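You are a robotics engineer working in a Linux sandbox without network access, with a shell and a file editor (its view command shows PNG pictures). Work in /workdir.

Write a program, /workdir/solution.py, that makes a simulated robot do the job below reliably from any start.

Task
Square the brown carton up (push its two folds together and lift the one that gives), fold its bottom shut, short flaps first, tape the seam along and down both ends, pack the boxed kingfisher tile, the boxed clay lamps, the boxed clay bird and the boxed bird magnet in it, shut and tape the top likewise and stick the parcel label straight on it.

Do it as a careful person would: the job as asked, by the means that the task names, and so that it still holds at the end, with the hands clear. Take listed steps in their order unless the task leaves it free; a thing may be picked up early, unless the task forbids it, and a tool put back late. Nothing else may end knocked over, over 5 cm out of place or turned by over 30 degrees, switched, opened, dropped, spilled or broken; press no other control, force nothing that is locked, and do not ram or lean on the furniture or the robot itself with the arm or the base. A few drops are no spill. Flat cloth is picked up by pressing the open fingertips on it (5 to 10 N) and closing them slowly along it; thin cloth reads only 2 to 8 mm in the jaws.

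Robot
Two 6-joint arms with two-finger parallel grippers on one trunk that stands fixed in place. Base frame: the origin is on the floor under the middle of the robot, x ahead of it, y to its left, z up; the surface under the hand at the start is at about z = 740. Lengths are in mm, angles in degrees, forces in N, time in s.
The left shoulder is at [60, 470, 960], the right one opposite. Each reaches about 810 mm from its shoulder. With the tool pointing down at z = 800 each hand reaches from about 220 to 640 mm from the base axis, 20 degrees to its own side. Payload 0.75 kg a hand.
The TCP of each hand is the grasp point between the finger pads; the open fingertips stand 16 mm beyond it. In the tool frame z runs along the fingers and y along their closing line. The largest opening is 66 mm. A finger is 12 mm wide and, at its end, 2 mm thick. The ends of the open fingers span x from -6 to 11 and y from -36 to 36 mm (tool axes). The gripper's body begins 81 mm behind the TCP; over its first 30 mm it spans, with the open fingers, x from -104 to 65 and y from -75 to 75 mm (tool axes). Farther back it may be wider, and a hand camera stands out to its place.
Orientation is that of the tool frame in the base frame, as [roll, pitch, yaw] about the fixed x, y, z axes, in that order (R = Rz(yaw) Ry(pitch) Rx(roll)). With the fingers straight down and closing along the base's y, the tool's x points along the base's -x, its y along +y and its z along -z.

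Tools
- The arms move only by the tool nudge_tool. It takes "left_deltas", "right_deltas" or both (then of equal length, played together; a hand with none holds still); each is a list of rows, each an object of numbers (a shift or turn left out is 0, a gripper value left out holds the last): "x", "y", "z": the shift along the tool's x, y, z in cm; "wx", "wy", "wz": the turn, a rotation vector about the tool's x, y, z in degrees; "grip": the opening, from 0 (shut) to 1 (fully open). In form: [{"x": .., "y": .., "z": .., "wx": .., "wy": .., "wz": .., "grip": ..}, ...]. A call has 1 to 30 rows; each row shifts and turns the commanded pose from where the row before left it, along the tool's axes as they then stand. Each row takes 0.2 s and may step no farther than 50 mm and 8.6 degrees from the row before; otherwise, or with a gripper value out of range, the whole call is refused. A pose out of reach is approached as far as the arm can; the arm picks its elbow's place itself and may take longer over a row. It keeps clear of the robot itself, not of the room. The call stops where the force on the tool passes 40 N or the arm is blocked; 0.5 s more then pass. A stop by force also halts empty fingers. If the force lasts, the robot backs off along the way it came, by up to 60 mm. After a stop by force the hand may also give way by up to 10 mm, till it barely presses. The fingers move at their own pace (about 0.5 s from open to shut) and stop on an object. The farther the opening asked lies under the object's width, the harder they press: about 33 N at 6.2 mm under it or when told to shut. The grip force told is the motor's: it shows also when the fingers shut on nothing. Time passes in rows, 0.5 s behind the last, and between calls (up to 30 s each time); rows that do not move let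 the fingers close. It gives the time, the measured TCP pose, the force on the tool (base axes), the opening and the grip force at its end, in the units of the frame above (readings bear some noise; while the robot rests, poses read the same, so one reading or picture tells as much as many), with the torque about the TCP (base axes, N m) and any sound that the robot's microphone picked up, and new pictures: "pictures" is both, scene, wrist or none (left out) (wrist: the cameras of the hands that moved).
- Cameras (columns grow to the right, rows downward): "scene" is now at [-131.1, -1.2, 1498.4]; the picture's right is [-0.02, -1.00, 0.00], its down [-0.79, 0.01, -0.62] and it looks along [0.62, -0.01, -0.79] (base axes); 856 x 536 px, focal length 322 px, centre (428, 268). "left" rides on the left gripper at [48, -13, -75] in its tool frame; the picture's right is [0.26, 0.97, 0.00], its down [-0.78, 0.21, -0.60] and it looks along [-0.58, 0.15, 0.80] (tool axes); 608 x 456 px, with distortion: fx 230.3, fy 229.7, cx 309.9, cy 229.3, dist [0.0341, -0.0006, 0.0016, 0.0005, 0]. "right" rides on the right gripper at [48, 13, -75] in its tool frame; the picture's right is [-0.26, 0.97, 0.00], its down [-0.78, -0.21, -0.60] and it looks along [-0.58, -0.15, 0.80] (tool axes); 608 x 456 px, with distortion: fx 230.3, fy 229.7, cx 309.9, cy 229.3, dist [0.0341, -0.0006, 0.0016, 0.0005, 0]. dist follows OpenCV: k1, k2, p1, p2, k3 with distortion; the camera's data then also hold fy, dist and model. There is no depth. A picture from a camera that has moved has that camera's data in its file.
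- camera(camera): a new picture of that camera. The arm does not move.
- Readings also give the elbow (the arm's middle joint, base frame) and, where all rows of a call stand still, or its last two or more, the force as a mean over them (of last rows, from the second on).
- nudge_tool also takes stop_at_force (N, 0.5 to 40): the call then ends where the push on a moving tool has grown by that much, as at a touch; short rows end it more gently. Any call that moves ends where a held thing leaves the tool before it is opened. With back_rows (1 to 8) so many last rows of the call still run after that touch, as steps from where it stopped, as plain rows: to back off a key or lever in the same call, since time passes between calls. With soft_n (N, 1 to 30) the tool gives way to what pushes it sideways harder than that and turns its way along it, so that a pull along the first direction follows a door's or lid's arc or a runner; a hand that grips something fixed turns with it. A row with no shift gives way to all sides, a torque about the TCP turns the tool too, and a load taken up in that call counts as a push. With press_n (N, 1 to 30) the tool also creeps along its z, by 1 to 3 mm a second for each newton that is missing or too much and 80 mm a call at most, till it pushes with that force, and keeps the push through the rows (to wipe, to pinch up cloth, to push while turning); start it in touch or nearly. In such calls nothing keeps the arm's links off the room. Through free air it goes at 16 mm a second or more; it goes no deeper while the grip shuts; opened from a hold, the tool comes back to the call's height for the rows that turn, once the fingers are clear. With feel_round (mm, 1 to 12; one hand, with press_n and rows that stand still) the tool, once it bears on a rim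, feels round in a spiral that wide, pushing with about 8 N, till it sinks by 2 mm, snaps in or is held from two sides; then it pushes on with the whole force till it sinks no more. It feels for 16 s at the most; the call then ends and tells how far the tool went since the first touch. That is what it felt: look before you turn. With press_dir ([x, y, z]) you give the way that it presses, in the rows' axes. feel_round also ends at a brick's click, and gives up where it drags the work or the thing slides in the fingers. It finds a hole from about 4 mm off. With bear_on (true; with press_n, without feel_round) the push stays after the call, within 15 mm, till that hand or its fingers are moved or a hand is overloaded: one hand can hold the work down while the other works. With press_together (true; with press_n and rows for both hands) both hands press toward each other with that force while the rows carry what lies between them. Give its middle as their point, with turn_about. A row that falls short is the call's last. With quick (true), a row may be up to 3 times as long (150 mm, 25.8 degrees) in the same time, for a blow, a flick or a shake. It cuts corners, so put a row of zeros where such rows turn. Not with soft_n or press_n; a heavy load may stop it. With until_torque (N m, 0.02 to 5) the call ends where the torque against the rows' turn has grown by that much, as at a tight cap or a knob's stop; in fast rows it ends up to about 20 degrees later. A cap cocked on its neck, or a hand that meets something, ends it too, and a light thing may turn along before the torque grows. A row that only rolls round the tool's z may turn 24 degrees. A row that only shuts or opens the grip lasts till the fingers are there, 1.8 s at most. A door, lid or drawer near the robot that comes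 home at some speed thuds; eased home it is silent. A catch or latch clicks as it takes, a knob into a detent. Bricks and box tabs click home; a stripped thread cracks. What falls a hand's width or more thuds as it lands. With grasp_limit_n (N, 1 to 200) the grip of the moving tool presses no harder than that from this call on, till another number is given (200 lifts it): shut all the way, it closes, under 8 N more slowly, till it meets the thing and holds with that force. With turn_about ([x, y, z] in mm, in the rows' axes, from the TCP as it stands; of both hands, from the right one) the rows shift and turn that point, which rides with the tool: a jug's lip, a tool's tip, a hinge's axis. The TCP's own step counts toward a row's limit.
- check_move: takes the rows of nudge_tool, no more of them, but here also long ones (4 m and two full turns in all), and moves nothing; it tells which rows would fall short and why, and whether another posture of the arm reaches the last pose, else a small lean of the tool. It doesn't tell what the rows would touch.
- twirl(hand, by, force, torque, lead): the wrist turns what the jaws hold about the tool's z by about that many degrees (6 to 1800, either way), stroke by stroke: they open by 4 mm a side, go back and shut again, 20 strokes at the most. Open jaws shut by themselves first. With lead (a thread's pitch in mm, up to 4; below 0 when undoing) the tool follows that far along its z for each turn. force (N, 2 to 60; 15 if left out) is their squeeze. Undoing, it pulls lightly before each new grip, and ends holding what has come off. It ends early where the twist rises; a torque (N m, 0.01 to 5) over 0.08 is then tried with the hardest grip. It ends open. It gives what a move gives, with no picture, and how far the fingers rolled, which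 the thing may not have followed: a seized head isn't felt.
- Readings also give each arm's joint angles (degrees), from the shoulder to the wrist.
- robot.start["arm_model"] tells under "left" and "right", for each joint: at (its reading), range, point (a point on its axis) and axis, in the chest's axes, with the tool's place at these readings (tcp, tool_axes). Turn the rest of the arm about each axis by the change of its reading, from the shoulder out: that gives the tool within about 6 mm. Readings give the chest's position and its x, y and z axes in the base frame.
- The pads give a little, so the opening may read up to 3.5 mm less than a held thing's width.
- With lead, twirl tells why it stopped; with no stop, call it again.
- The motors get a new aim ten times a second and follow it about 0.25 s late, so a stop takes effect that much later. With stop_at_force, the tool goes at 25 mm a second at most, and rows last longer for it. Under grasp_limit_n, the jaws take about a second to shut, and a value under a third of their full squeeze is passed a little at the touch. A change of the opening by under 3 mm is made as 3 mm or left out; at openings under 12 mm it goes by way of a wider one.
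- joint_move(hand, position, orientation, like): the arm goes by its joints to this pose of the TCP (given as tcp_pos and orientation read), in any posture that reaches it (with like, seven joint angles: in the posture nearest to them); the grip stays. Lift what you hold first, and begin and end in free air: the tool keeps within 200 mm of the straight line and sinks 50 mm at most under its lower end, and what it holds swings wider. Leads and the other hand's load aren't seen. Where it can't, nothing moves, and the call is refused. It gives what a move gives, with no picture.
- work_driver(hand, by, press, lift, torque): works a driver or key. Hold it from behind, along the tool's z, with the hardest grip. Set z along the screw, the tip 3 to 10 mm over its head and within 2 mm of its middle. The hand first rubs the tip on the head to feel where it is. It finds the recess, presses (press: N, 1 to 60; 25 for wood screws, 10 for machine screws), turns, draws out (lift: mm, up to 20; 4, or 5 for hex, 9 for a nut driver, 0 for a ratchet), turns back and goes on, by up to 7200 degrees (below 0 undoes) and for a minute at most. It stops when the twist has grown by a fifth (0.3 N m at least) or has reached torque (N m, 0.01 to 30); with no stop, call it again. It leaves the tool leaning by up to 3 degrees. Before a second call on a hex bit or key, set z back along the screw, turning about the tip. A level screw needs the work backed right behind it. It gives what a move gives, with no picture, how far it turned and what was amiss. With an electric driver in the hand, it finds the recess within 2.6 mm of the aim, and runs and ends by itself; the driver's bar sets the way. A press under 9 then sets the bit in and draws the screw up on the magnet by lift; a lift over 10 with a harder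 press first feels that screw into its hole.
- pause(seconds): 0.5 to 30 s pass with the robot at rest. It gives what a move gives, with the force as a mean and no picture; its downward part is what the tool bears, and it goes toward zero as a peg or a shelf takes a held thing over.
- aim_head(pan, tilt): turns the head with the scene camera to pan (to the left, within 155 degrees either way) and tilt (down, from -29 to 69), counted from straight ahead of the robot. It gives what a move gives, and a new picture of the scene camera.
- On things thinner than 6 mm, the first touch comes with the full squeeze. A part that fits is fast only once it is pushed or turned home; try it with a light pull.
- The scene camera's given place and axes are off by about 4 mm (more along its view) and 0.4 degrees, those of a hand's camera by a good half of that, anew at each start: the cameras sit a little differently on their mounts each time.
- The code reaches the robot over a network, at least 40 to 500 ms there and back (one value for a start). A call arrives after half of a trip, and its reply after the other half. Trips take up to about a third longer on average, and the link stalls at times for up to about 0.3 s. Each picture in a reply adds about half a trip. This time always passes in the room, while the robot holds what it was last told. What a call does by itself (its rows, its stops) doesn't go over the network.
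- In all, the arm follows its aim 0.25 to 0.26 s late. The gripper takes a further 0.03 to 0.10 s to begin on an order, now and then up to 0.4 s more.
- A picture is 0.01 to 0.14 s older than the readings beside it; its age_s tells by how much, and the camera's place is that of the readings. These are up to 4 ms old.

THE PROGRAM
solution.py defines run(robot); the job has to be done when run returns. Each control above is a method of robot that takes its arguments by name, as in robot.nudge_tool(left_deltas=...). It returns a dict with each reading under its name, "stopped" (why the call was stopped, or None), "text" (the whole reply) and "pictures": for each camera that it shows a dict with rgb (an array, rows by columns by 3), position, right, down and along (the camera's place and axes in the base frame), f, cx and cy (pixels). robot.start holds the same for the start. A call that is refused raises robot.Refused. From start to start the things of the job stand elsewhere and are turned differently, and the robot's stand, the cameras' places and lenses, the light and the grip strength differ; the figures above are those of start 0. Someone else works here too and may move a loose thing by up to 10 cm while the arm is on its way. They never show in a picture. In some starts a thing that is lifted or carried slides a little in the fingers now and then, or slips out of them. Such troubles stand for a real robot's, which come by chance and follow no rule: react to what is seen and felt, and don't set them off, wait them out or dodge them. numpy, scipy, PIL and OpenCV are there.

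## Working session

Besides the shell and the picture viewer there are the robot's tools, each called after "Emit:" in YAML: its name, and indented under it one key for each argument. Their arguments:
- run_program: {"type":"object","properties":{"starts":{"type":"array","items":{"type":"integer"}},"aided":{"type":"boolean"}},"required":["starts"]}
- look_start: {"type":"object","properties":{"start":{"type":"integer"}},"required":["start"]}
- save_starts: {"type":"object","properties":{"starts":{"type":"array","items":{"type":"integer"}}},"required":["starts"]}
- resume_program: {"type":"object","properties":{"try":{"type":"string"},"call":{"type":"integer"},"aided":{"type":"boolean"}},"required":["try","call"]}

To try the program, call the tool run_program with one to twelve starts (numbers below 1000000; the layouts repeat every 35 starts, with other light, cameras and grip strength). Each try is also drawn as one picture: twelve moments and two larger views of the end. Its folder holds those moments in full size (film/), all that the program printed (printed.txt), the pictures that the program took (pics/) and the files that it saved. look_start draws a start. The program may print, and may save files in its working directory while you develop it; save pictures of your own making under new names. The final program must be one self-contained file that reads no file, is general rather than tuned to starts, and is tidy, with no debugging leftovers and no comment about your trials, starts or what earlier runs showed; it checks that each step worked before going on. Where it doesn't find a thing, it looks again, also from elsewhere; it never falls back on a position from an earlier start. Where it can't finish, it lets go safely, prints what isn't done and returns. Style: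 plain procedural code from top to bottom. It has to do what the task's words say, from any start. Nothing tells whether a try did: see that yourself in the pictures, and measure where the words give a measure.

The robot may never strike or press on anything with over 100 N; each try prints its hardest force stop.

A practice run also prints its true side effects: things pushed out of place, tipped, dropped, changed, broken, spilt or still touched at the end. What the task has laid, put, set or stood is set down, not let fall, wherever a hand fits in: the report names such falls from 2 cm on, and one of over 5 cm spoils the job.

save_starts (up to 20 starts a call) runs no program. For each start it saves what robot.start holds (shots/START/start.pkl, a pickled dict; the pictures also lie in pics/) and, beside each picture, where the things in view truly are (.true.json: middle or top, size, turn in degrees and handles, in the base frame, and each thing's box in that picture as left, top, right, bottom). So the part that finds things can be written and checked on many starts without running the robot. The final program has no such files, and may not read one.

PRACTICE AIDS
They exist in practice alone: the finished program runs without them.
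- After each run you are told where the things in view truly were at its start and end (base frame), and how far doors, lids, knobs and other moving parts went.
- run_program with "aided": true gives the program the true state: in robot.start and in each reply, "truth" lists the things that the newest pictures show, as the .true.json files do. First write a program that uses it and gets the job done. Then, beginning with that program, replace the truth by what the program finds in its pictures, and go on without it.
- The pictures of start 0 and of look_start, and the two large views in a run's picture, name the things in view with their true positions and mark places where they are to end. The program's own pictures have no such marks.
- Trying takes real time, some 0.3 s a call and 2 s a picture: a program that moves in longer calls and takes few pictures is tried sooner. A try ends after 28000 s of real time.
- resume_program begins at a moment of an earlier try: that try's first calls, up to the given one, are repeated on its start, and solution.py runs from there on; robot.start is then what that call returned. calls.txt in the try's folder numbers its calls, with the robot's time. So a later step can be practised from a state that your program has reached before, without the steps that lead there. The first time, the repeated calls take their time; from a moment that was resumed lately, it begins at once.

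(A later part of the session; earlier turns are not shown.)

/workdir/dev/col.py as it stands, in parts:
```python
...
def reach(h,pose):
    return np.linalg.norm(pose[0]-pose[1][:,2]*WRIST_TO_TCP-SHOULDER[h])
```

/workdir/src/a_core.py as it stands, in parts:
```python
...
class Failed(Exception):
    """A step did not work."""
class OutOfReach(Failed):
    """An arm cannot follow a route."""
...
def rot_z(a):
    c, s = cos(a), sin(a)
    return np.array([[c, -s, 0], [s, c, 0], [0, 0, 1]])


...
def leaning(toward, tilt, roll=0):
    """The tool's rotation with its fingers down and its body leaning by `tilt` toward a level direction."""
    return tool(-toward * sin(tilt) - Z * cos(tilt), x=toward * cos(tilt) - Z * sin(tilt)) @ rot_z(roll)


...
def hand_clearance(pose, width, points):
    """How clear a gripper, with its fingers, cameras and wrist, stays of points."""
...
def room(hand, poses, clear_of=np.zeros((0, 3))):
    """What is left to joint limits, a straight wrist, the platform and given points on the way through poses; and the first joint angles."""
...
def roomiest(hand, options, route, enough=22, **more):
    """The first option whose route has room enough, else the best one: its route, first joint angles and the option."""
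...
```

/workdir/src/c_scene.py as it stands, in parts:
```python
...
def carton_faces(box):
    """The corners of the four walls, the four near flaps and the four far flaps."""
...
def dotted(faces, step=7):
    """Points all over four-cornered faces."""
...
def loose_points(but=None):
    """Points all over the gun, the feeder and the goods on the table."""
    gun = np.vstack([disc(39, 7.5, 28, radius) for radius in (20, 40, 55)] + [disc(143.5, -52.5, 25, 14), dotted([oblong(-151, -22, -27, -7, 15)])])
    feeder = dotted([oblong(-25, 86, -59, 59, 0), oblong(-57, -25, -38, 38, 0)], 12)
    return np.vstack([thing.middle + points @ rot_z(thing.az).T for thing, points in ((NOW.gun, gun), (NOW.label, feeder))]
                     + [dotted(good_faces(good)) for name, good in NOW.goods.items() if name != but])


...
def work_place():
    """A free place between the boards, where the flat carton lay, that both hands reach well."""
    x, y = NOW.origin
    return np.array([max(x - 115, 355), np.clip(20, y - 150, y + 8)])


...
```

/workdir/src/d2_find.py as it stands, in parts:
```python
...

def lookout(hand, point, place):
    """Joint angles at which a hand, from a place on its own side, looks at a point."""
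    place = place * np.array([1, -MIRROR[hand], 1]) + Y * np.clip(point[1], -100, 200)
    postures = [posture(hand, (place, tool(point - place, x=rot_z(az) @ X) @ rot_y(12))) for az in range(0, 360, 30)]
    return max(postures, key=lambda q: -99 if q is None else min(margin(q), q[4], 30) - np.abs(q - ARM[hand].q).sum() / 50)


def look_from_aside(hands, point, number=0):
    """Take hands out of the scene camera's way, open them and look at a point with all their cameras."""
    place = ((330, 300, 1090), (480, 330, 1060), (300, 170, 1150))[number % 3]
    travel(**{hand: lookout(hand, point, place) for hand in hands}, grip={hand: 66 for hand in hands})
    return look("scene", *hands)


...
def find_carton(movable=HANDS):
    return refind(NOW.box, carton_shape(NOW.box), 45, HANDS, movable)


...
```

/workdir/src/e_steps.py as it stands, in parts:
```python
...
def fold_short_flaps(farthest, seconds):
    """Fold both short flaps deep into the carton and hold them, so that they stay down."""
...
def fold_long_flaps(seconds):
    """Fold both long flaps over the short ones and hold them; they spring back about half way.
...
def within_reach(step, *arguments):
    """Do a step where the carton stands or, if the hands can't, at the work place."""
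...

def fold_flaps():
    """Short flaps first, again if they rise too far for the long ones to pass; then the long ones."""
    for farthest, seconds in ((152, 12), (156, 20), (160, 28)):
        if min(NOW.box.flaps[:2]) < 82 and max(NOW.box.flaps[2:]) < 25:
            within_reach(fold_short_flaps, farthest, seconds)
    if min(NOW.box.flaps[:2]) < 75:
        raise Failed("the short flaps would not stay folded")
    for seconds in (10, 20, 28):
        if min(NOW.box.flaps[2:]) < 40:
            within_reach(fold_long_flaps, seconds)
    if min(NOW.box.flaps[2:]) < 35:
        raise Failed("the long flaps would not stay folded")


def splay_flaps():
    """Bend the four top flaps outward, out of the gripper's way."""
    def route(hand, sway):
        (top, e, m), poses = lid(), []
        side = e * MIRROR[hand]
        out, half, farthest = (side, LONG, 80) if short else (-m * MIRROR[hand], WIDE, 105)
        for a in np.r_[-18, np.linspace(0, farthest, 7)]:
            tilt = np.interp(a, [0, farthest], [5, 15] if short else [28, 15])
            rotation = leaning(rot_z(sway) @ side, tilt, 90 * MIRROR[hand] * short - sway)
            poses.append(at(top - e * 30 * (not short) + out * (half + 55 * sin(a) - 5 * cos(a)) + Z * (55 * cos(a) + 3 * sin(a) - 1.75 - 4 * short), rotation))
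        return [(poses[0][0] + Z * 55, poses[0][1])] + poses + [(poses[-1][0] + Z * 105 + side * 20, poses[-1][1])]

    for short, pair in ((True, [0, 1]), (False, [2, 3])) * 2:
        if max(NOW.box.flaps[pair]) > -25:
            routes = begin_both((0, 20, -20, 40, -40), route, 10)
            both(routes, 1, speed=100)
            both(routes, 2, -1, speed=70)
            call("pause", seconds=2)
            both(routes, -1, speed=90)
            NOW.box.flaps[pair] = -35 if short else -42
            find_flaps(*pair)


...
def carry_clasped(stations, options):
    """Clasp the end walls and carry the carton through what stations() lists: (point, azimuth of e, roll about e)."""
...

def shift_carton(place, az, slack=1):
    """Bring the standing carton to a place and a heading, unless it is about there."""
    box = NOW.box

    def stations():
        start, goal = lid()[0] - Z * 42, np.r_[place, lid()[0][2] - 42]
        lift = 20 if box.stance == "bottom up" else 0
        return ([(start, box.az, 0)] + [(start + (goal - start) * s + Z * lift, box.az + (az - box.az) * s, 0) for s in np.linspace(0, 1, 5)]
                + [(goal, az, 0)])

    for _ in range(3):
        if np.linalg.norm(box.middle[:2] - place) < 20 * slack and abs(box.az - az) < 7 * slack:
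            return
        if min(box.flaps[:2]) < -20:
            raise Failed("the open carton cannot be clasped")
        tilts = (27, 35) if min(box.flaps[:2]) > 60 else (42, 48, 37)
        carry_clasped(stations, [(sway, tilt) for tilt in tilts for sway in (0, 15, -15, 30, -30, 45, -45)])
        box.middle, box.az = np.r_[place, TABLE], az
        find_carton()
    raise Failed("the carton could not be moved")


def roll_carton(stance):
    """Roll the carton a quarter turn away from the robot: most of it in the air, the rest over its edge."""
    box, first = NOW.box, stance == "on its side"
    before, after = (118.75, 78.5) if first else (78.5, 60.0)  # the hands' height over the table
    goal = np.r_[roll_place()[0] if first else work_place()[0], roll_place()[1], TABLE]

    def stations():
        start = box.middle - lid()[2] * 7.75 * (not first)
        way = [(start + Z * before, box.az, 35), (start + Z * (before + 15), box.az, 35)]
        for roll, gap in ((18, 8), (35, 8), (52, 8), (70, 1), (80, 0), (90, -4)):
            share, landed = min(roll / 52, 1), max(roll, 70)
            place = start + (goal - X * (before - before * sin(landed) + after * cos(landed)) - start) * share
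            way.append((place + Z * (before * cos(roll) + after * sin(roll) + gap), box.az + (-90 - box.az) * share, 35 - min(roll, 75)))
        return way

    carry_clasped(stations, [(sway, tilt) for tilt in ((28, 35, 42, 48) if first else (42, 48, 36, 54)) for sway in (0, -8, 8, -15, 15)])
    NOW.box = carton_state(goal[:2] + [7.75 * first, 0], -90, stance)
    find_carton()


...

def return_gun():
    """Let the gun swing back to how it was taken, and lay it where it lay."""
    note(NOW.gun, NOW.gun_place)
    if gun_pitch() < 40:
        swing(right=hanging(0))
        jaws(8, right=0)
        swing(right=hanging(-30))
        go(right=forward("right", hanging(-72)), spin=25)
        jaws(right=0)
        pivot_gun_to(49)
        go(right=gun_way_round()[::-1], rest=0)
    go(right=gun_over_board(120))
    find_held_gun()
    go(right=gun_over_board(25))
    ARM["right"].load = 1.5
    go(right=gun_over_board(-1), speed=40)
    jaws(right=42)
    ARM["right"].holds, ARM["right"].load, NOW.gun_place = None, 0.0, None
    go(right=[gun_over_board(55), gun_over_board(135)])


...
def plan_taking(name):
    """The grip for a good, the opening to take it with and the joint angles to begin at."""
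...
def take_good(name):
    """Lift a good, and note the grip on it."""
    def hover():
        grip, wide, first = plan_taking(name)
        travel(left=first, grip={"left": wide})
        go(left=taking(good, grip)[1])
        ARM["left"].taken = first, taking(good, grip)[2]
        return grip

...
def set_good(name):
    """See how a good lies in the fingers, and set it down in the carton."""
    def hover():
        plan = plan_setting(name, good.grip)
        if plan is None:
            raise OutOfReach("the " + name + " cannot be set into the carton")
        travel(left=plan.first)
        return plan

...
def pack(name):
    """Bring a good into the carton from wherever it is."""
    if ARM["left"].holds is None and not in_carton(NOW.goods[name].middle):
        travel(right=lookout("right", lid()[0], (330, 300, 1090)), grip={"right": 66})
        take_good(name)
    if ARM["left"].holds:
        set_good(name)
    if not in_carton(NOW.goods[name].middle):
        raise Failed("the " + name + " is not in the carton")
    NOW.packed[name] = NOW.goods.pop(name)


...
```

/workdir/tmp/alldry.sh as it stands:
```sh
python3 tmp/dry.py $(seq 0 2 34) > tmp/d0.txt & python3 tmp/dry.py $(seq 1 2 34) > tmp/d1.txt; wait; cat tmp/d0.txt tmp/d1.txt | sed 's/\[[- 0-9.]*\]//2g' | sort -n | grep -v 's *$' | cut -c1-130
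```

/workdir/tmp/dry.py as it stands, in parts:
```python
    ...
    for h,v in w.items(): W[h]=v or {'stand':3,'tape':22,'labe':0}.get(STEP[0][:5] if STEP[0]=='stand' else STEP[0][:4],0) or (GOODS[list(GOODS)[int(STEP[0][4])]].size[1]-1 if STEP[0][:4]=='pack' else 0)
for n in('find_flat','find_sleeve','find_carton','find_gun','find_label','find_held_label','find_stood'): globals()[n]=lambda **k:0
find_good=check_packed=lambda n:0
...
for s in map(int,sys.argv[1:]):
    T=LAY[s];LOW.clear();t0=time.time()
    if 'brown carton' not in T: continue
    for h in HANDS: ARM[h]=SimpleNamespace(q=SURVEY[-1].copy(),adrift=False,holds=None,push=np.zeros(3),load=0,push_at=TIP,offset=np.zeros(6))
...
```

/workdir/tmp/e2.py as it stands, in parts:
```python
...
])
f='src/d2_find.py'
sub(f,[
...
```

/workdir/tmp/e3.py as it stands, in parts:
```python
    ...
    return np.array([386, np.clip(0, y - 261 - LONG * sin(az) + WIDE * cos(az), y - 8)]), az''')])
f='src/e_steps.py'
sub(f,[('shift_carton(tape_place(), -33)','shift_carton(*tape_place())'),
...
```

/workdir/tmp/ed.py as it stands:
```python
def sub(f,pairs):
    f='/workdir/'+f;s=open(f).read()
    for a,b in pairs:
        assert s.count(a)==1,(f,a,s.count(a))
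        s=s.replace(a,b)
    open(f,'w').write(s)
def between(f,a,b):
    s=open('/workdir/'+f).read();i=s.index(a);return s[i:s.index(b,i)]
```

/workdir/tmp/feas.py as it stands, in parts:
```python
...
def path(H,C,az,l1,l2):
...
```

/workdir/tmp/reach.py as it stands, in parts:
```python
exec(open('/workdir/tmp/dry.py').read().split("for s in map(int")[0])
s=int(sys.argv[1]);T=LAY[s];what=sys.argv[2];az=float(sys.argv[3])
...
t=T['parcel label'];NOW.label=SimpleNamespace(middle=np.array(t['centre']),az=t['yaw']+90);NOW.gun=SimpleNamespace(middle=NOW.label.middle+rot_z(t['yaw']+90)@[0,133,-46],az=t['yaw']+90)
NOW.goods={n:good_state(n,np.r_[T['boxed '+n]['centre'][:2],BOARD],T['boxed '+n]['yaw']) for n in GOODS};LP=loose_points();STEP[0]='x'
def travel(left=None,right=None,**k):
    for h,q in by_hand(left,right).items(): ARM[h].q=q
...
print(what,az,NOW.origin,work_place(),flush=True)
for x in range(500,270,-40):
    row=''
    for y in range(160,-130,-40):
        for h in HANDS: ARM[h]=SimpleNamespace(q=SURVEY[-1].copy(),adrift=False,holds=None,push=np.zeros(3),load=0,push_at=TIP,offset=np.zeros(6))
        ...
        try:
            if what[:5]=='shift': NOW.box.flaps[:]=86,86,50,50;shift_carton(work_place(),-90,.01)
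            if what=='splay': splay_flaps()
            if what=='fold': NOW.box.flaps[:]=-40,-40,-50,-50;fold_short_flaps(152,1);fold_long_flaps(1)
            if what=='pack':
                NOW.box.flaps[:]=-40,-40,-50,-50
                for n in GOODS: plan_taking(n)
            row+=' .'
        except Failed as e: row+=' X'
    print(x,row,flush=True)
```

```bash
cd /workdir && python3 - <<'E'
import sys;sys.path.insert(0,'tmp')
from ed import *
old=between('src/e_steps.py','def shift_carton(','def roll_carton(')
new='''def shove_carton(place):
    """Bring the carton nearer to a place with one hand: by the inside of a wall if it is open, else from behind."""
    (top, e, m), faces = lid(), dotted(carton_faces(NOW.box), 10)
    way, half = max(((e, LONG), (-e, LONG), (m, WIDE), (-m, WIDE)), key=lambda side: side[0][:2] @ (place - top[:2]))
    gap, start = way[:2] @ (place - top[:2]), top - Z * 32 + way * (half - 32 if max(NOW.box.flaps) < 20 else -half - 32)

    def route(option):
        rotation = leaning(rot_z(option[0]) @ X, *option[1:])
        return [at(start + way * ahead + Z * up, rotation) for ahead, up in ((0, 130), (0, 65), (0, 0), (gap + 22, 0), (gap, 0), (gap, 130))]

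    free = [hand for hand in HANDS if ARM[hand].holds is None]
    options = [option for option in itertools.product(range(0, 360, 30), (10, 25, 40), (0, 90, -90))
               if min(hand_clearance(pose, 0, faces) for pose in route(option)[:3]) > 6]
    hand = max(free, key=lambda h: max(room(h, route(option))[0] for option in options[::3]))
    poses, first, _ = roomiest(hand, options, route, 15, clear_of=loose_points())
    ARM[hand].push_at = TIP
    travel(**{h: first if h == hand else lookout(h, top) for h in HANDS}, grip={hand: 0})
    go(**{hand: poses[1:]}, speed=60)
    NOW.box.middle = NOW.box.middle + way * gap


def shift_carton(place, az, slack=1):
    """Bring the standing carton to a place and a heading, unless it is about there. Splayed flaps leave no room to clasp it."""
    box = NOW.box
    splayed, lift = min(box.flaps[:2]) < -20, 20 if box.stance == "bottom up" else 0

    def stations():
        start, goal = lid()[0] - Z * 42, np.r_[place, lid()[0][2] - 42]
        return ([(start, box.az, 0)] + [(start + (goal - start) * s + Z * lift, box.az + (az - box.az) * s, 0) for s in np.linspace(0, 1, 5)]
                + [(goal, az, 0)])

    for _ in range(5):
        gap = np.linalg.norm(box.middle[:2] - place)
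        if gap < 25 and splayed or gap < 20 * slack and abs(box.az - az) < 7 * slack:
            return
        tilts = () if splayed else (27, 35) if min(box.flaps[:2]) > 60 else (42, 48, 37)
        try:
            carry_clasped(stations, [(sway, tilt) for tilt in tilts for sway in (0, 15, -15, 30, -30, 45, -45)])
            box.middle, box.az = np.r_[place, TABLE], az
        except OutOfReach:
            shove_carton(place if splayed else work_place())
        find_carton([hand for hand in HANDS if ARM[hand].holds is None])
    raise Failed("the carton could not be moved")


'''
sub('src/e_steps.py',[(old,new),
('''        travel(right=lookout("right", lid()[0], (330, 300, 1090)), grip={"right": 66})
        take_good(name)
    if ARM["left"].holds:
        set_good(name)''','''        within_reach(take_good, name)
    if ARM["left"].holds:
        within_reach(set_good, name)'''),
('''        grip, wide, first = plan_taking(name)
        travel(left=first, grip={"left": wide})''','''        grip, wide, first = plan_taking(name)
        travel(first, lookout("right", lid()[0]), grip={"left": wide, "right": 66})'''),
('''        travel(left=plan.first)
        return plan''','''        travel(plan.first, lookout("right", lid()[0]))
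        return plan'''),
])
sub('src/d2_find.py',[('def lookout(hand, point, place):','def lookout(hand, point, number=0):'),
('''    place = place * np.array([1, -MIRROR[hand], 1]) + Y * np.clip(point[1], -100, 200)''','''    place = np.array([(330, 300, 1090), (480, 330, 1060), (300, 170, 1150)][number]) * [1, -MIRROR[hand], 1] + Y * np.clip(point[1], -100, 200)'''),
('''    place = ((330, 300, 1090), (480, 330, 1060), (300, 170, 1150))[number % 3]
    travel(**{hand: lookout(hand, point, place) for hand in hands}''','''    travel(**{hand: lookout(hand, point, number) for hand in hands}''')])
sub('src/f_run.py',[('    splay_flaps()','    within_reach(splay_flaps)')])
sub('tmp/dry.py',[("globals()[n]=lambda **k:0","globals()[n]=lambda *a,**k:0")])
sub('tmp/reach.py',[("            if what=='splay': splay_flaps()","            if what=='splay': NOW.box.flaps[:2]=-40;within_reach(splay_flaps)"),
("fold_short_flaps(152,1);fold_long_flaps(1)","fold_flaps()"),("STEP[0]='x'","STEP[0]='x';msg=[]"),("for n in GOODS: plan_taking(n)","for n in list(GOODS)[:2]: within_reach(plan_taking,n)"),
("shift_carton(work_place(),-90,.01)","shift_carton(work_place(),-90,.5)"),("range(500,270,-40)","range(490,270,-70)"),("range(160,-130,-40)","range(160,-130,-70)"),("row+=' .'","row+=' .%2.0f'%(time.time()-t0)"),("        try:","        t0=time.time()\n        try:"),("row+=' X'","row+=' X  '")])
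E
(python3 tmp/reach.py 13 shiftB -35;python3 tmp/reach.py 13 splay -90;python3 tmp/reach.py 13 shiftU -35) > tmp/r0.txt 2>&1 & (python3 tmp/reach.py 13 fold -90; timeout 400 python3 tmp/reach.py 13 pack -90) > tmp/r1.txt 2>&1; wait; paste tmp/r0.txt tmp/r1.txt | expand -t 48
```

```text
shiftB -35.0 [487.  54.] [372.  20.]            fold -90.0 [487.  54.] [372.  20.]
490  . 0 . 0 . 0 . 0 . 0                        490  . 1 . 1 . 0 . 0 X  
420  . 0 . 0 . 0 . 0 . 0                        420  . 1 . 0 . 0 . 0 . 1
350  . 0 . 0 . 0 . 0 . 0                        350  . 0 . 0 . 0 . 0 . 0
280  . 0 . 0 . 0 . 0 . 0                        280  . 0 . 0 . 0 . 0 . 0
splay -90.0 [487.  54.] [372.  20.]             pack -90.0 [487.  54.] [372.  20.]
Traceback (most recent call last):              490  . 1 . 1 . 3 .21 X  
  File "/workdir/src/e_steps.py", line 292, in within_reach                                     420  . 1 . 1 . 1 .13 .20
    step(*arguments)                            350  . 1 . 1 . 1 . 1 .20
  File "/workdir/src/e_steps.py", line 326, in splay_flaps                                      
    routes = begin_both((0, 20, -20, 40, -40), route, 10)                                       
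  File "/workdir/src/e_steps.py", line 23, in begin_both                                        
    routes = {hand: route(hand, option) for hand, (_, _, option) in close_in(hover, find_carton, 10).items()}                                   
                                                                    ~~~~~~~~^^^^^^^^^^^^^^^^^^^^^^^^                                            
  File "/workdir/src/e_steps.py", line 8, in close_in                                           
    result, postures = hover(), [ARM[hand].q for hand in HANDS]                                 
                       ~~~~~^^                  
  File "/workdir/src/e_steps.py", line 17, in hover                                             
    chosen = {hand: roomiest(hand, options, lambda option: route(hand, option), enough, clear_of=loose_points()) for hand in HANDS}             
                    ~~~~~~~~^^^^^^^^^^^^^^^^^^^^^^^^^^^^^^^^^^^^^^^^^^^^^^^^^^^^^^^^^^^^^^^^^^^^^^^^^^^^^^^^^^^^                                
  File "/workdir/src/a_core.py", line 348, in roomiest                                          
    raise OutOfReach("a pose is out of reach")  
OutOfReach: a pose is out of reach              
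                                                
During handling of the above exception, another exception occurred:                             
                                                
Traceback (most recent call last):              
  File "/workdir/src/e_steps.py", line 405, in shift_carton                                     
    carry_clasped(stations, [(sway, tilt) for tilt in tilts for sway in (0, 15, -15, 30, -30, 45, -45)])                                        
    ~~~~~~~~~~~~~^^^^^^^^^^^^^^^^^^^^^^^^^^^^^^^^^^^^^^^^^^^^^^^^^^^^^^^^^^^^^^^^^^^^^^^^^^^^^^^^^^^^^^^                                        
  File "/workdir/src/e_steps.py", line 360, in carry_clasped                                    
    routes = begin_both(options, route, 18, finger_back)                                        
  File "/workdir/src/e_steps.py", line 23, in begin_both                                        
    routes = {hand: route(hand, option) for hand, (_, _, option) in close_in(hover, find_carton, 10).items()}                                   
                                                                    ~~~~~~~~^^^^^^^^^^^^^^^^^^^^^^^^                                            
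  File "/workdir/src/e_steps.py", line 8, in close_in                                           
    result, postures = hover(), [ARM[hand].q for hand in HANDS]                                 
                       ~~~~~^^                  
  File "/workdir/src/e_steps.py", line 17, in hover                                             
    chosen = {hand: roomiest(hand, options, lambda option: route(hand, option), enough, clear_of=loose_points()) for hand in HANDS}             
                    ~~~~~~~~^^^^^^^^^^^^^^^^^^^^^^^^^^^^^^^^^^^^^^^^^^^^^^^^^^^^^^^^^^^^^^^^^^^^^^^^^^^^^^^^^^^^                                
  File "/workdir/src/a_core.py", line 348, in roomiest                                          
    raise OutOfReach("a pose is out of reach")  
OutOfReach: a pose is out of reach              
                                                
During handling of the above exception, another exception occurred:                             
                                                
Traceback (most recent call last):              
  File "/workdir/tmp/reach.py", line 20, in <module>                                            
    if what=='splay': NOW.box.flaps[:2]=-40;within_reach(splay_flaps)                           
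                                            ~~~~~~~~~~~~^^^^^^^^^^^^^                           
  File "/workdir/src/e_steps.py", line 294, in within_reach                                     
    shift_carton(work_place(), -90, 0.5)        
    ~~~~~~~~~~~~^^^^^^^^^^^^^^^^^^^^^^^^        
  File "/workdir/src/e_steps.py", line 408, in shift_carton                                     
    shove_carton(place if splayed else work_place())                                            
    ~~~~~~~~~~~~^^^^^^^^^^^^^^^^^^^^^^^^^^^^^^^^^^^^                                            
  File "/workdir/src/e_steps.py", line 381, in shove_carton                                     
    hand = max(free, key=lambda h: max(room(h, route(option))[0] for option in options[::3]))   
  File "/workdir/src/e_steps.py", line 381, in <lambda>                                         
    hand = max(free, key=lambda h: max(room(h, route(option))[0] for option in options[::3]))   
                                   ~~~^^^^^^^^^^^^^^^^^^^^^^^^^^^^^^^^^^^^^^^^^^^^^^^^^^^^^^    
ValueError: max() iterable argument is empty    
shiftU -35.0 [487.  54.] [372.  20.]            
490  . 1 . 1 . 0 . 0 . 0                        
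420  . 1 . 0 . 0 . 0 . 0                        
350  . 0 . 0 . 0 . 0 . 0                        
280  . 1 . 1 . 1 . 0 . 0                        
```

```bash
cd /workdir && python3 - <<'E'
import sys;sys.path.insert(0,'tmp')
from ed import *
old=between('src/e_steps.py','def shove_carton(','def shift_carton(')
new='''def shove_carton(place):
    """Bring the carton nearer to a place with one hand: by the inside of a wall if it is open, else from behind."""
    (top, e, m), faces, things, is_open = lid(), dotted(carton_faces(NOW.box), 10), loose_points(), max(NOW.box.flaps) < 20
    way, half = max(((e, LONG), (-e, LONG), (m, WIDE), (-m, WIDE)), key=lambda side: side[0][:2] @ (place - top[:2]))
    gap, start = way[:2] @ (place - top[:2]), top + way * (half - 32 if is_open else -half - 32)
    best = (3, None, None, None)
    for depth, az, tilt, roll in itertools.product((28, 10, -8) if is_open else (32,), range(0, 360, 30), (10, 25, 40), (0, 90, -90)):
        poses = [at(start + way * ahead + Z * (up - depth), leaning(rot_z(az) @ X, tilt, roll))
                 for ahead, up in ((0, 130), (0, 65), (0, 0), (gap + 22, 0), (gap, 0), (gap, 130))]
        for hand in HANDS:
            if best[0] < 15 and ARM[hand].holds is None and min(hand_clearance(pose, 0, faces) for pose in poses[:3]) > 6:
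                best = max(best, (*room(hand, poses, things), hand, poses), key=lambda plan: plan[0])
    _, first, hand, poses = best
    if hand is None:
        raise OutOfReach("the carton is out of reach")
    ARM[hand].push_at = TIP
    travel(**{h: first if h == hand else lookout(h, top) for h in HANDS}, grip={hand: 0})
    go(**{hand: poses[1:]}, speed=60)
    NOW.box.middle = NOW.box.middle + way * gap


'''
sub('src/e_steps.py',[(old,new)])
E
(python3 tmp/reach.py 13 shiftB -35;python3 tmp/reach.py 13 splay -90) > tmp/r0.txt 2>&1 & (python3 tmp/reach.py 13 fold -90; python3 tmp/reach.py 13 shiftU -35) > tmp/r1.txt 2>&1; wait; paste tmp/r0.txt tmp/r1.txt | expand -t 48 | head -20; sh tmp/alldry.sh
```

```text
shiftB -35.0 [487.  54.] [372.  20.]            fold -90.0 [487.  54.] [372.  20.]
490  . 0 . 0 . 1 . 0 . 0                        490  . 1 . 1 . 0 . 0 . 2
420  . 0 . 0 . 0 . 0 . 0                        420  . 1 . 0 . 0 . 0 . 1
350  . 0 . 0 . 0 . 0 . 0                        350  . 0 . 0 . 0 . 0 . 0
280  . 0 . 0 . 0 . 0 . 0                        280  . 0 . 0 . 0 . 0 . 0
splay -90.0 [487.  54.] [372.  20.]             shiftU -35.0 [487.  54.] [372.  20.]
490  X   . 1 . 1 . 2 . 3                        490  . 1 . 0 . 1 . 0 . 0
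420  . 2 . 0 . 1 . 1 . 1                        420  . 0 . 0 . 0 . 0 . 0
350  . 1 . 0 . 0 . 1 . 1                        350  . 0 . 0 . 0 . 0 . 0
280  . 1 . 0 . 0 . 0 . 1                        280  . 0 . 1 . 1 . 0 . 0
0 [466.  71.] 4s  label:r=5
2 [426. 198.] 4s  tapeT:r=5 label:r=5
3 [482.  99.] 5s  label:r=5
4 [415.  11.] 4s  pack2:l=6 label:r=4
5 [481.  15.] 5s [(11, 40)] pack3:l=5
7 [479.  98.] 5s  pack1:l=7 label:r=5
10 [418. 206.] 5s [(20, 40)] tapeT:r=4
12 [484.  70.] 5s ['tileclear -3'] label:r=5
13 [487.  54.] 5s [(11, -35)] pack1:l=5 label:r=5
16 [472.  39.] 5s  label:r=5
17 [426.  57.] 5s [(20, 40)] 
19 [405.   3.] 5s  pack1:l=7 pack2:l=6
20 [435.  39.] 5s  label:r=5
21 [484.  43.] 5s [(20, 40)] label:r=5
22 [470.  60.] 5s  label:r=5
23 [474.  65.] 5s  label:r=5
24 [399. 105.] 5s [(20, 40)] 
26 [468. 175.] 5s  roll:r=6 label:r=5
27 [431. 168.] 5s  label:r=5
29 [470.  53.] 5s [(20, -10)] label:r=5
30 [466. 204.] 5s  stand:r=6 tapeT:r=5 label:r=7
31 [483.  56.] 5s  label:r=5
33 [463.  39.] 5s  label:r=5
34 [449. 169.] 5s  label:r=5
```

```bash
cd /workdir && python3 - <<'E'
import sys;sys.path.insert(0,'tmp')
from ed import *
sub('src/e_steps.py',[('''        return_gun()
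    shift_carton(place, -90)''','''        return_gun()
        find_carton()
    shift_carton(place, -90)''')])
E
cat solution.py; rm -rf tmp/src_073; cp -r src tmp/src_073
```

```text
exec(open('/workdir/dev/aided.py').read())
def run(robot):
    begin(robot);steps()
```

Emit:
run_program:
  starts: [70,72,75,80,82,87,89,91,94,96]
  aided: true

```text
start 70: the program ran to its end; ended at 1166 s after 650 calls; force stops 0; side effects: none; picture: runs/074_start70/film.png
truly, at the start (base frame, mm): brown carton middle [466.0, 71.0, 742.0], turned -82.0 degrees; boxed kingfisher tile middle [572.0, 309.0, 765.0], turned 146.0 degrees; brown carton inside top [422.0, 64.0, 818.0], turned -82.0 degrees; boxed clay lamps middle [358.0, 320.0, 767.0], turned 78.0 degrees; boxed clay bird middle [467.0, 449.0, 770.0], turned 152.0 degrees; boxed bird magnet middle [559.0, 403.0, 763.0], turned 101.0 degrees; parcel label middle [482.0, -431.0, 827.0], turned -93.0 degrees; order ware board middle [487.0, 341.0, 746.0], turned -93.0 degrees; brown carton back bottom flap middle [399.0, -90.0, 751.0], turned to 0.0 degrees (shut 90.0, open 0.0); brown carton front bottom flap middle [378.0, 58.0, 742.0], turned to 0.0 degrees (shut 90.0, open 0.0); brown carton left bottom flap middle [378.0, 89.0, 748.0], turned to 0.0 degrees (shut 90.0, open 0.0); brown carton back wall middle [487.0, -78.0, 751.0], turned to 178.0 degrees (shut 90.0, open 0.0); brown carton left wall middle [462.0, 100.0, 748.0], turned to 2.0 degrees (shut 90.0, open 0.0); brown carton left top flap middle [546.0, 112.0, 748.0], turned to 0.0 degrees (shut 90.0, open 0.0); brown carton front top flap middle [554.0, 83.0, 742.0], turned to 0.0 degrees (shut 90.0, open 0.0);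 brown carton back top flap middle [575.0, -66.0, 751.0], turned to 0.0 degrees (shut 90.0, open 0.0)
truly, at the end (base frame, mm): brown carton middle [293.0, 63.0, 866.0], turned -91.0 degrees; boxed kingfisher tile middle [572.0, 309.0, 765.0], turned 146.0 degrees; brown carton inside top [370.0, 62.0, 911.0], turned -91.0 degrees; boxed clay lamps middle [358.0, 320.0, 767.0], turned 78.0 degrees; boxed clay bird middle [467.0, 449.0, 770.0], turned 152.0 degrees; boxed bird magnet middle [559.0, 403.0, 763.0], turned 101.0 degrees; parcel label middle [482.0, -431.0, 827.0], turned -93.0 degrees; blue tape gun middle [493.0, -293.0, 781.0], turned -1.0 degrees; brown carton left wall middle [372.0, 168.0, 866.0], turned to 88.9 degrees (shut 90.0, open 0.0); label feeder middle [508.0, -432.0, 789.0], turned -93.0 degrees; brown carton right wall middle [369.0, -46.0, 866.0], turned to 88.9 degrees (shut 90.0, open 0.0); order ware board middle [487.0, 341.0, 746.0], turned -93.0 degrees; brown carton left bottom flap middle [370.0, 130.0, 913.0], turned to 90.0 degrees (shut 90.0, open 0.0); brown carton right bottom flap middle [370.0, -8.0, 913.0], turned to 90.0 degrees (shut 90.0, open 0.0); packing ware board middle [480.0, -365.0, 746.0], turned -93.0 degrees; brown carton back bottom flap middle [409.0, 59.0, 917.0], turned to 90.3 degrees (shut 90.0, open 0.0)
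truly, parts that move: brown carton back bottom flap turns from 90 (shut) to 0 (open) degrees: 0 at the start, 0 to 90.3 on the way, 90.3 at the end; brown carton front bottom flap turns from 90 (shut) to 0 (open) degrees: 0 at the start, 0 to 90.3 on the way, 90.2 at the end; brown carton left bottom flap turns from 90 (shut) to 0 (open) degrees: 0 at the start, -3.4 to 144.7 on the way, 90 at the end; brown carton back wall turns from 90 (shut) to 0 (open) degrees: 178 at the start, 49.5 to 178 on the way, 91.1 at the end; brown carton left wall turns from 90 (shut) to 0 (open) degrees: 2 at the start, 2 to 130.6 on the way, 88.9 at the end; brown carton left top flap turns from 90 (shut) to 0 (open) degrees: 0 at the start, 0 to 0.1 on the way, 0.1 at the end; brown carton front top flap turns from 90 (shut) to 0 (open) degrees: 0 at the start, -1.7 to 2.2 on the way, 0.9 at the end; brown carton back top flap turns from 90 (shut) to 0 (open) degrees: 0 at the start, -0.2 to 2.1 on the way, 1.3 at the end
survey:28 stand:112 foldB:137 
272 MISHAP the tape does not cover the seam and both ends [('tape_seam', 613)]

396 MISHAP the tape does not cover the seam and both ends [('tape_seam', 613)]

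521 MISHAP the tape does not cover the seam and both ends [('tape_seam', 613)]

649 MISHAP the tape does not cover the seam and both ends [('tape_seam', 613)]
FAILED in tapeB call 649 Failed('the tape does not cover the seam and both ends') [('steps', 7), ('attempt', 64), ('<lambda>', 90), ('tape_seam', 613)]
650 LOOK s bB=90.3 lB=90 lW=88.9 rB=90 rW=88.9 C [293  63 866] yaw -91 tilt 90

start 72: the program ran to its end; ended at 516 s after 230 calls; force stops 0; side effects: sh gun is still touched; picture: runs/074_start72/film.png
truly, at the start (base frame, mm): brown carton middle [427.0, 198.0, 742.0], turned -83.0 degrees; boxed kingfisher tile middle [319.0, 405.0, 765.0], turned -72.0 degrees; brown carton inside top [382.0, 193.0, 818.0], turned -83.0 degrees; boxed clay lamps middle [528.0, 418.0, 767.0], turned 177.0 degrees; boxed clay bird middle [359.0, 514.0, 770.0], turned 142.0 degrees; boxed bird magnet middle [520.0, 492.0, 763.0], turned -14.0 degrees; parcel label middle [451.0, -274.0, 827.0], turned -86.0 degrees; brown carton back bottom flap middle [357.0, 39.0, 751.0], turned to 0.0 degrees (shut 90.0, open 0.0); brown carton front bottom flap middle [338.0, 187.0, 742.0], turned to 0.0 degrees (shut 90.0, open 0.0); brown carton back wall middle [445.0, 50.0, 751.0], turned to 178.0 degrees (shut 90.0, open 0.0); brown carton left bottom flap middle [339.0, 218.0, 748.0], turned to 0.0 degrees (shut 90.0, open 0.0); order ware board middle [425.0, 479.0, 746.0], turned -95.0 degrees; brown carton left wall middle [423.0, 228.0, 748.0], turned to 2.0 degrees (shut 90.0, open 0.0); blue tape gun middle [435.0, -142.0, 781.0], turned 4.0 degrees; brown carton back top flap middle [533.0, 61.0, 751.0], turned to 0.0 degrees (shut 90.0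, open 0.0); brown carton front top flap middle [515.0, 209.0, 742.0], turned to 0.0 degrees (shut 90.0, open 0.0)
truly, at the end (base frame, mm): brown carton middle [473.0, -11.0, 866.0], turned -31.0 degrees; boxed kingfisher tile middle [319.0, 405.0, 765.0], turned -72.0 degrees; brown carton inside top [513.0, 55.0, 911.0], turned -31.0 degrees; boxed clay lamps middle [528.0, 418.0, 767.0], turned 177.0 degrees; boxed clay bird middle [359.0, 514.0, 770.0], turned 142.0 degrees; boxed bird magnet middle [520.0, 492.0, 763.0], turned -14.0 degrees; parcel label middle [451.0, -274.0, 827.0], turned -86.0 degrees; blue tape gun middle [281.0, 146.0, 888.0], turned -50.0 degrees; brown carton left bottom flap middle [454.0, 90.0, 913.0], turned to 90.0 degrees (shut 90.0, open 0.0); brown carton left wall middle [421.0, 110.0, 866.0], turned to 89.8 degrees (shut 90.0, open 0.0); brown carton back bottom flap middle [533.0, 88.0, 917.0], turned to 90.3 degrees (shut 90.0, open 0.0); brown carton front bottom flap middle [493.0, 22.0, 917.0], turned to 90.3 degrees (shut 90.0, open 0.0); brown carton left top flap middle [421.0, 110.0, 782.0], turned to 0.0 degrees (shut 90.0, open 0.0); brown carton back wall middle [552.0, 121.0, 866.0], turned to 90.2 degrees (shut 90.0, open 0.0); brown carton front top flap middle [474.0, -10.0, 778.0], turned to 1.3 degrees (shut 90.0, open 0.0); order ware board middle [425.0, 479.0, 746.0], turned -95.0 degrees
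truly, parts that move: brown carton back bottom flap turns from 90 (shut) to 0 (open) degrees: 0 at the start, -7.1 to 90.3 on the way, 90.3 at the end; brown carton front bottom flap turns from 90 (shut) to 0 (open) degrees: 0 at the start, -0.2 to 90.3 on the way, 90.3 at the end; brown carton back wall turns from 90 (shut) to 0 (open) degrees: 178 at the start, 45 to 178 on the way, 90.2 at the end; brown carton left bottom flap turns from 90 (shut) to 0 (open) degrees: 0 at the start, 0 to 147.4 on the way, 90 at the end; brown carton left wall turns from 90 (shut) to 0 (open) degrees: 2 at the start, 2 to 135 on the way, 89.8 at the end; brown carton back top flap turns from 90 (shut) to 0 (open) degrees: 0 at the start, 0 to 1 on the way, 0.2 at the end; brown carton front top flap turns from 90 (shut) to 0 (open) degrees: 0 at the start, -1.4 to 1.7 on the way, 1.3 at the end; brown carton left top flap turns from 90 (shut) to 0 (open) degrees: 0 at the start, 0 to 0 on the way, 0 at the end
survey:28 stand:109 foldB:134 224 STOPPED stopped in row 8 (right hand): the arm was blocked; the commanded pose is now the measured one

224 MISHAP a move was stopped: stopped in row 8 (right hand): the arm was blocked; the commanded pose is now the measured one [('lay_tape', 594), ('roll', 558)]
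226 STOPPED stopped in row 5 (right hand): the arm was blocked; the commanded pose is now the measured one
227 STOPPED stopped in row 5 (right hand): the arm was blocked; the commanded pose is now the measured one
229 STOPPED stopped in row 5 (right hand): the arm was blocked; the commanded pose is now the measured one
FAILED in tapeB call 229 Failed('a move was stopped: stopped in row 5 (right hand): the arm was blocked; the commanded pose is now the measured one') [('recover', 51), ('return_gun', 514), ('swing', 381), ('glide', 363)]
230 LOOK s bB=90.3 bW=90.2 fB=90.3 fT=1.3 lB=90 lW=89.8 C [473 -11 866] yaw -31 tilt 90

start 75: the program ran to its end; ended at 1066 s after 602 calls; force stops 0; side effects: none; picture: runs/074_start75/film.png
truly, at the start (base frame, mm): brown carton middle [481.0, 15.0, 742.0], turned -100.0 degrees; boxed kingfisher tile middle [337.0, 226.0, 765.0], turned -30.0 degrees; brown carton inside top [437.0, 22.0, 818.0], turned -100.0 degrees; boxed clay lamps middle [484.0, 201.0, 767.0], turned -70.0 degrees; boxed clay bird middle [497.0, 388.0, 770.0], turned -37.0 degrees; boxed bird magnet middle [618.0, 171.0, 763.0], turned 134.0 degrees; parcel label middle [464.0, -457.0, 827.0], turned -93.0 degrees; brown carton back bottom flap middle [369.0, -118.0, 751.0], turned to 0.0 degrees (shut 90.0, open 0.0); brown carton back wall middle [456.0, -133.0, 751.0], turned to 178.0 degrees (shut 90.0, open 0.0); brown carton back top flap middle [544.0, -148.0, 751.0], turned to 0.0 degrees (shut 90.0, open 0.0); blue tape gun middle [465.0, -324.0, 781.0], turned -3.0 degrees; brown carton front bottom flap middle [394.0, 30.0, 742.0], turned to 0.0 degrees (shut 90.0, open 0.0); brown carton left bottom flap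 middle [403.0, 59.0, 748.0], turned to 0.0 degrees (shut 90.0, open 0.0); brown carton left wall middle [486.0, 44.0, 748.0], turned to 2.0 degrees (shut 90.0, open 0.0); order ware board middle [475.0, 280.0, 746.0], turned -90.0 degrees; brown carton front top flap middle [569.0, 0.0, 742.0], turned to 0.0 degrees (shut 90.0, open 0.0)
truly, at the end (base frame, mm): brown carton middle [309.0, 9.0, 866.0], turned -90.0 degrees; boxed kingfisher tile middle [337.0, 227.0, 765.0], turned -30.0 degrees; brown carton inside top [386.0, 9.0, 911.0], turned -90.0 degrees; boxed clay lamps middle [491.0, 272.0, 767.0], turned -69.0 degrees; boxed clay bird middle [497.0, 388.0, 770.0], turned -37.0 degrees; boxed bird magnet middle [618.0, 171.0, 763.0], turned 133.0 degrees; parcel label middle [464.0, -457.0, 827.0], turned -93.0 degrees; blue tape gun middle [455.0, -325.0, 781.0], turned -4.0 degrees; label feeder middle [490.0, -458.0, 789.0], turned -93.0 degrees; brown carton left wall middle [386.0, 115.0, 866.0], turned to 89.3 degrees (shut 90.0, open 0.0); brown carton right wall middle [386.0, -99.0, 866.0], turned to 89.3 degrees (shut 90.0, open 0.0); brown carton left bottom flap middle [385.0, 77.0, 913.0], turned to 90.0 degrees (shut 90.0, open 0.0); brown carton right bottom flap middle [386.0, -61.0, 913.0], turned to 90.0 degrees (shut 90.0, open 0.0); order ware board middle [475.0, 280.0, 746.0], turned -90.0 degrees; packing ware board middle [462.0, -391.0, 746.0], turned -93.0 degrees; brown carton back bottom flap middle [424.0, 7.0, 917.0], turned to 90.3 degrees (shut 90.0, open 0.0)
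truly, parts that move: brown carton back bottom flap turns from 90 (shut) to 0 (open) degrees: 0 at the start, -0.2 to 90.3 on the way, 90.3 at the end; brown carton back wall turns from 90 (shut) to 0 (open) degrees: 178 at the start, 45 to 178 on the way, 90.7 at the end; brown carton back top flap turns from 90 (shut) to 0 (open) degrees: 0 at the start, -0.8 to 1.4 on the way, -0.8 at the end; brown carton front bottom flap turns from 90 (shut) to 0 (open) degrees: 0 at the start, -0.5 to 90.3 on the way, 90.2 at the end; brown carton left bottom flap turns from 90 (shut) to 0 (open) degrees: 0 at the start, -0.9 to 146.1 on the way, 90 at the end; brown carton left wall turns from 90 (shut) to 0 (open) degrees: 2 at the start, 2 to 135 on the way, 89.3 at the end; brown carton front top flap turns from 90 (shut) to 0 (open) degrees: 0 at the start, -1.4 to 2.2 on the way, 0.9 at the end; brown carton right bottom flap turns from 90 (shut) to 0 (open) degrees: -0 at the start, -0 to 142.5 on the way, 90 at the end
survey:29 stand:86 foldB:111 
229 MISHAP the tape does not cover the seam and both ends [('tape_seam', 613)]

354 MISHAP the tape does not cover the seam and both ends [('tape_seam', 613)]

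478 MISHAP the tape does not cover the seam and both ends [('tape_seam', 613)]

601 MISHAP the tape does not cover the seam and both ends [('tape_seam', 613)]
FAILED in tapeB call 601 Failed('the tape does not cover the seam and both ends') [('steps', 7), ('attempt', 64), ('<lambda>', 90), ('tape_seam', 613)]
602 LOOK s bB=90.3 lB=90 lW=89.3 rB=90 rW=89.3 C [309   9 866] yaw -90 tilt 90

start 80: the program ran to its end; ended at 404 s after 216 calls; force stops 0; side effects: sh gun is still touched; picture: runs/074_start80/film.png
truly, at the start (base frame, mm): brown carton middle [418.0, 206.0, 742.0], turned -85.0 degrees; boxed kingfisher tile middle [534.0, 574.0, 765.0], turned -143.0 degrees; brown carton inside top [374.0, 202.0, 818.0], turned -85.0 degrees; boxed clay lamps middle [410.0, 345.0, 767.0], turned 3.0 degrees; boxed clay bird middle [409.0, 546.0, 770.0], turned -26.0 degrees; boxed bird magnet middle [547.0, 422.0, 763.0], turned 92.0 degrees; parcel label middle [427.0, -268.0, 827.0], turned -87.0 degrees; brown carton back bottom flap middle [342.0, 49.0, 751.0], turned to 0.0 degrees (shut 90.0, open 0.0); brown carton back wall middle [430.0, 56.0, 751.0], turned to 178.0 degrees (shut 90.0, open 0.0); order ware board middle [429.0, 472.0, 746.0], turned -93.0 degrees; brown carton front bottom flap middle [329.0, 198.0, 742.0], turned to 0.0 degrees (shut 90.0, open 0.0); blue tape gun middle [412.0, -137.0, 781.0], turned 3.0 degrees; brown carton left bottom flap middle [331.0, 229.0, 748.0], turned to 0.0 degrees (shut 90.0, open 0.0); brown carton back top flap middle [519.0, 63.0, 751.0], turned to 0.0 degrees (shut 90.0, open 0.0); brown carton left wall middle [416.0, 236.0, 748.0], turned to 2.0 degrees (shut 90.0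, open 0.0); packing ware board middle [418.0, -203.0, 746.0], turned -87.0 degrees
truly, at the end (base frame, mm): brown carton middle [452.0, 2.0, 866.0], turned -37.0 degrees; boxed kingfisher tile middle [534.0, 574.0, 765.0], turned -143.0 degrees; brown carton inside top [499.0, 63.0, 911.0], turned -37.0 degrees; boxed clay lamps middle [411.0, 347.0, 767.0], turned 1.0 degrees; boxed clay bird middle [409.0, 546.0, 770.0], turned -26.0 degrees; boxed bird magnet middle [547.0, 422.0, 763.0], turned 92.0 degrees; parcel label middle [427.0, -268.0, 827.0], turned -87.0 degrees; blue tape gun middle [282.0, 152.0, 888.0], turned -49.0 degrees; brown carton left bottom flap middle [445.0, 104.0, 913.0], turned to 90.0 degrees (shut 90.0, open 0.0); brown carton left wall middle [415.0, 128.0, 866.0], turned to 89.2 degrees (shut 90.0, open 0.0); brown carton back bottom flap middle [524.0, 92.0, 917.0], turned to 90.3 degrees (shut 90.0, open 0.0); brown carton front bottom flap middle [476.0, 32.0, 917.0], turned to 90.3 degrees (shut 90.0, open 0.0); brown carton left top flap middle [415.0, 128.0, 782.0], turned to 0.0 degrees (shut 90.0, open 0.0); brown carton back wall middle [548.0, 123.0, 866.0], turned to 90.8 degrees (shut 90.0, open 0.0); brown carton front top flap middle [453.0, 3.0, 778.0], turned to 1.0 degrees (shut 90.0, open 0.0); order ware board middle [429.0, 472.0, 746.0], turned -93.0 degrees
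truly, parts that move: brown carton back bottom flap turns from 90 (shut) to 0 (open) degrees: 0 at the start, -6.1 to 90.3 on the way, 90.3 at the end; brown carton back wall turns from 90 (shut) to 0 (open) degrees: 178 at the start, 45 to 178 on the way, 90.8 at the end; brown carton front bottom flap turns from 90 (shut) to 0 (open) degrees: 0 at the start, -1.4 to 90.3 on the way, 90.3 at the end; brown carton left bottom flap turns from 90 (shut) to 0 (open) degrees: 0 at the start, -0.1 to 140.4 on the way, 90 at the end; brown carton back top flap turns from 90 (shut) to 0 (open) degrees: 0 at the start, 0 to 1.9 on the way, 0.6 at the end; brown carton left wall turns from 90 (shut) to 0 (open) degrees: 2 at the start, 2 to 135 on the way, 89.2 at the end; brown carton left top flap turns from 90 (shut) to 0 (open) degrees: 0 at the start, 0 to 0 on the way, 0 at the end; brown carton front top flap turns from 90 (shut) to 0 (open) degrees: 0 at the start, -1.4 to 7.4 on the way, 1 at the end
survey:28 stand:110 foldB:135 210 STOPPED stopped in row 7 (right hand): the arm was blocked; the commanded pose is now the measured one

210 MISHAP a move was stopped: stopped in row 7 (right hand): the arm was blocked; the commanded pose is now the measured one [('lay_tape', 594), ('roll', 558)]
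212 STOPPED stopped in row 5 (right hand): the arm was blocked; the commanded pose is now the measured one
213 STOPPED stopped in row 5 (right hand): the arm was blocked; the commanded pose is now the measured one
215 STOPPED stopped in row 5 (right hand): the arm was blocked; the commanded pose is now the measured one
FAILED in tapeB call 215 Failed('a move was stopped: stopped in row 5 (right hand): the arm was blocked; the commanded pose is now the measured one') [('recover', 51), ('return_gun', 514), ('swing', 381), ('glide', 363)]
216 LOOK s bB=90.3 bW=90.8 fB=90.3 fT=1 lB=90 lW=89.2 C [452   2 866] yaw -37 tilt 90

start 82: the program ran to its end; ended at 1138 s after 654 calls; force stops 0; side effects: none; picture: runs/074_start82/film.png
truly, at the start (base frame, mm): brown carton middle [484.0, 70.0, 742.0], turned -89.0 degrees; boxed kingfisher tile middle [362.0, 219.0, 765.0], turned -173.0 degrees; brown carton inside top [440.0, 69.0, 818.0], turned -89.0 degrees; boxed clay lamps middle [564.0, 258.0, 767.0], turned 125.0 degrees; boxed clay bird middle [375.0, 346.0, 770.0], turned -154.0 degrees; boxed bird magnet middle [518.0, 458.0, 763.0], turned 82.0 degrees; parcel label middle [482.0, -428.0, 827.0], turned -94.0 degrees; brown carton left bottom flap middle [399.0, 99.0, 748.0], turned to 0.0 degrees (shut 90.0, open 0.0); order ware board middle [471.0, 348.0, 746.0], turned -90.0 degrees; brown carton front bottom flap middle [395.0, 69.0, 742.0], turned to 0.0 degrees (shut 90.0, open 0.0); brown carton left wall middle [484.0, 100.0, 748.0], turned to 2.0 degrees (shut 90.0, open 0.0); brown carton back bottom flap middle [397.0, -81.0, 751.0], turned to 0.0 degrees (shut 90.0, open 0.0); brown carton back wall middle [486.0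, -80.0, 751.0], turned to 178.0 degrees (shut 90.0, open 0.0); brown carton left top flap middle [569.0, 101.0, 748.0], turned to 0.0 degrees (shut 90.0, open 0.0); brown carton front top flap middle [573.0, 71.0, 742.0], turned to 0.0 degrees (shut 90.0, open 0.0); brown carton back top flap middle [575.0, -79.0, 751.0], turned to 0.0 degrees (shut 90.0, open 0.0)
truly, at the end (base frame, mm): brown carton middle [440.0, 14.0, 792.0], turned -91.0 degrees; parcel label middle [325.0, 18.0, 845.0], turned -2.0 degrees; brown carton right top flap middle [362.0, -53.0, 839.0], turned to 89.9 degrees (shut 90.0, open 0.0); brown carton left top flap middle [365.0, 84.0, 839.0], turned to 89.9 degrees (shut 90.0, open 0.0); blue tape gun middle [467.0, -296.0, 781.0], turned -4.0 degrees; brown carton right wall middle [360.0, -91.0, 792.0], turned to 89.9 degrees (shut 90.0, open 0.0); brown carton left wall middle [365.0, 123.0, 792.0], turned to 89.9 degrees (shut 90.0, open 0.0); order ware board middle [471.0, 348.0, 746.0], turned -90.0 degrees; label feeder middle [508.0, -430.0, 789.0], turned -94.0 degrees; brown carton back top flap middle [324.0, 17.0, 843.0], turned to 90.2 degrees (shut 90.0, open 0.0); packing ware board middle [482.0, -362.0, 746.0], turned -94.0 degrees; brown carton front top flap middle [402.0, 15.0, 843.0], turned to 90.2 degrees (shut 90.0, open 0.0); brown carton back wall middle [286.0, 18.0, 792.0], turned to 90.1 degrees (shut 90.0, open 0.0)
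truly, parts that move: brown carton left bottom flap turns from 90 (shut) to 0 (open) degrees: 0 at the start, 0 to 141.5 on the way, 89.7 at the end; brown carton front bottom flap turns from 90 (shut) to 0 (open) degrees: 0 at the start, -2.3 to 90.3 on the way, 90 at the end; brown carton left wall turns from 90 (shut) to 0 (open) degrees: 2 at the start, 2 to 135 on the way, 89.9 at the end; brown carton back bottom flap turns from 90 (shut) to 0 (open) degrees: 0 at the start, -1.5 to 90.3 on the way, 90.1 at the end; brown carton back wall turns from 90 (shut) to 0 (open) degrees: 178 at the start, 45 to 178 on the way, 90.1 at the end; brown carton left top flap turns from 90 (shut) to 0 (open) degrees: 0 at the start, -81.5 to 141.9 on the way, 89.9 at the end; brown carton front top flap turns from 90 (shut) to 0 (open) degrees: 0 at the start, -92.4 to 90.3 on the way, 90.2 at the end; brown carton back top flap turns from 90 (shut) to 0 (open) degrees: 0 at the start, -97.6 to 90.3 on the way, 90.2 at the end
survey:28 stand:87 foldB:112 tapeB:225 roll:252 splay:290 305 STOPPED stopped in row 5 (left hand): the held thing left the tool; the commanded pose is now the measured one

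305 MISHAP a move was stopped: stopped in row 5 (left hand): the held thing left the tool; the commanded pose is now the measured one [('within_reach', 292), ('take_good', 681)]
pack0:346 pack1:376 pack2:410 421 STOPPED stopped in row 9 (left hand): the held thing left the tool; the commanded pose is now the measured one

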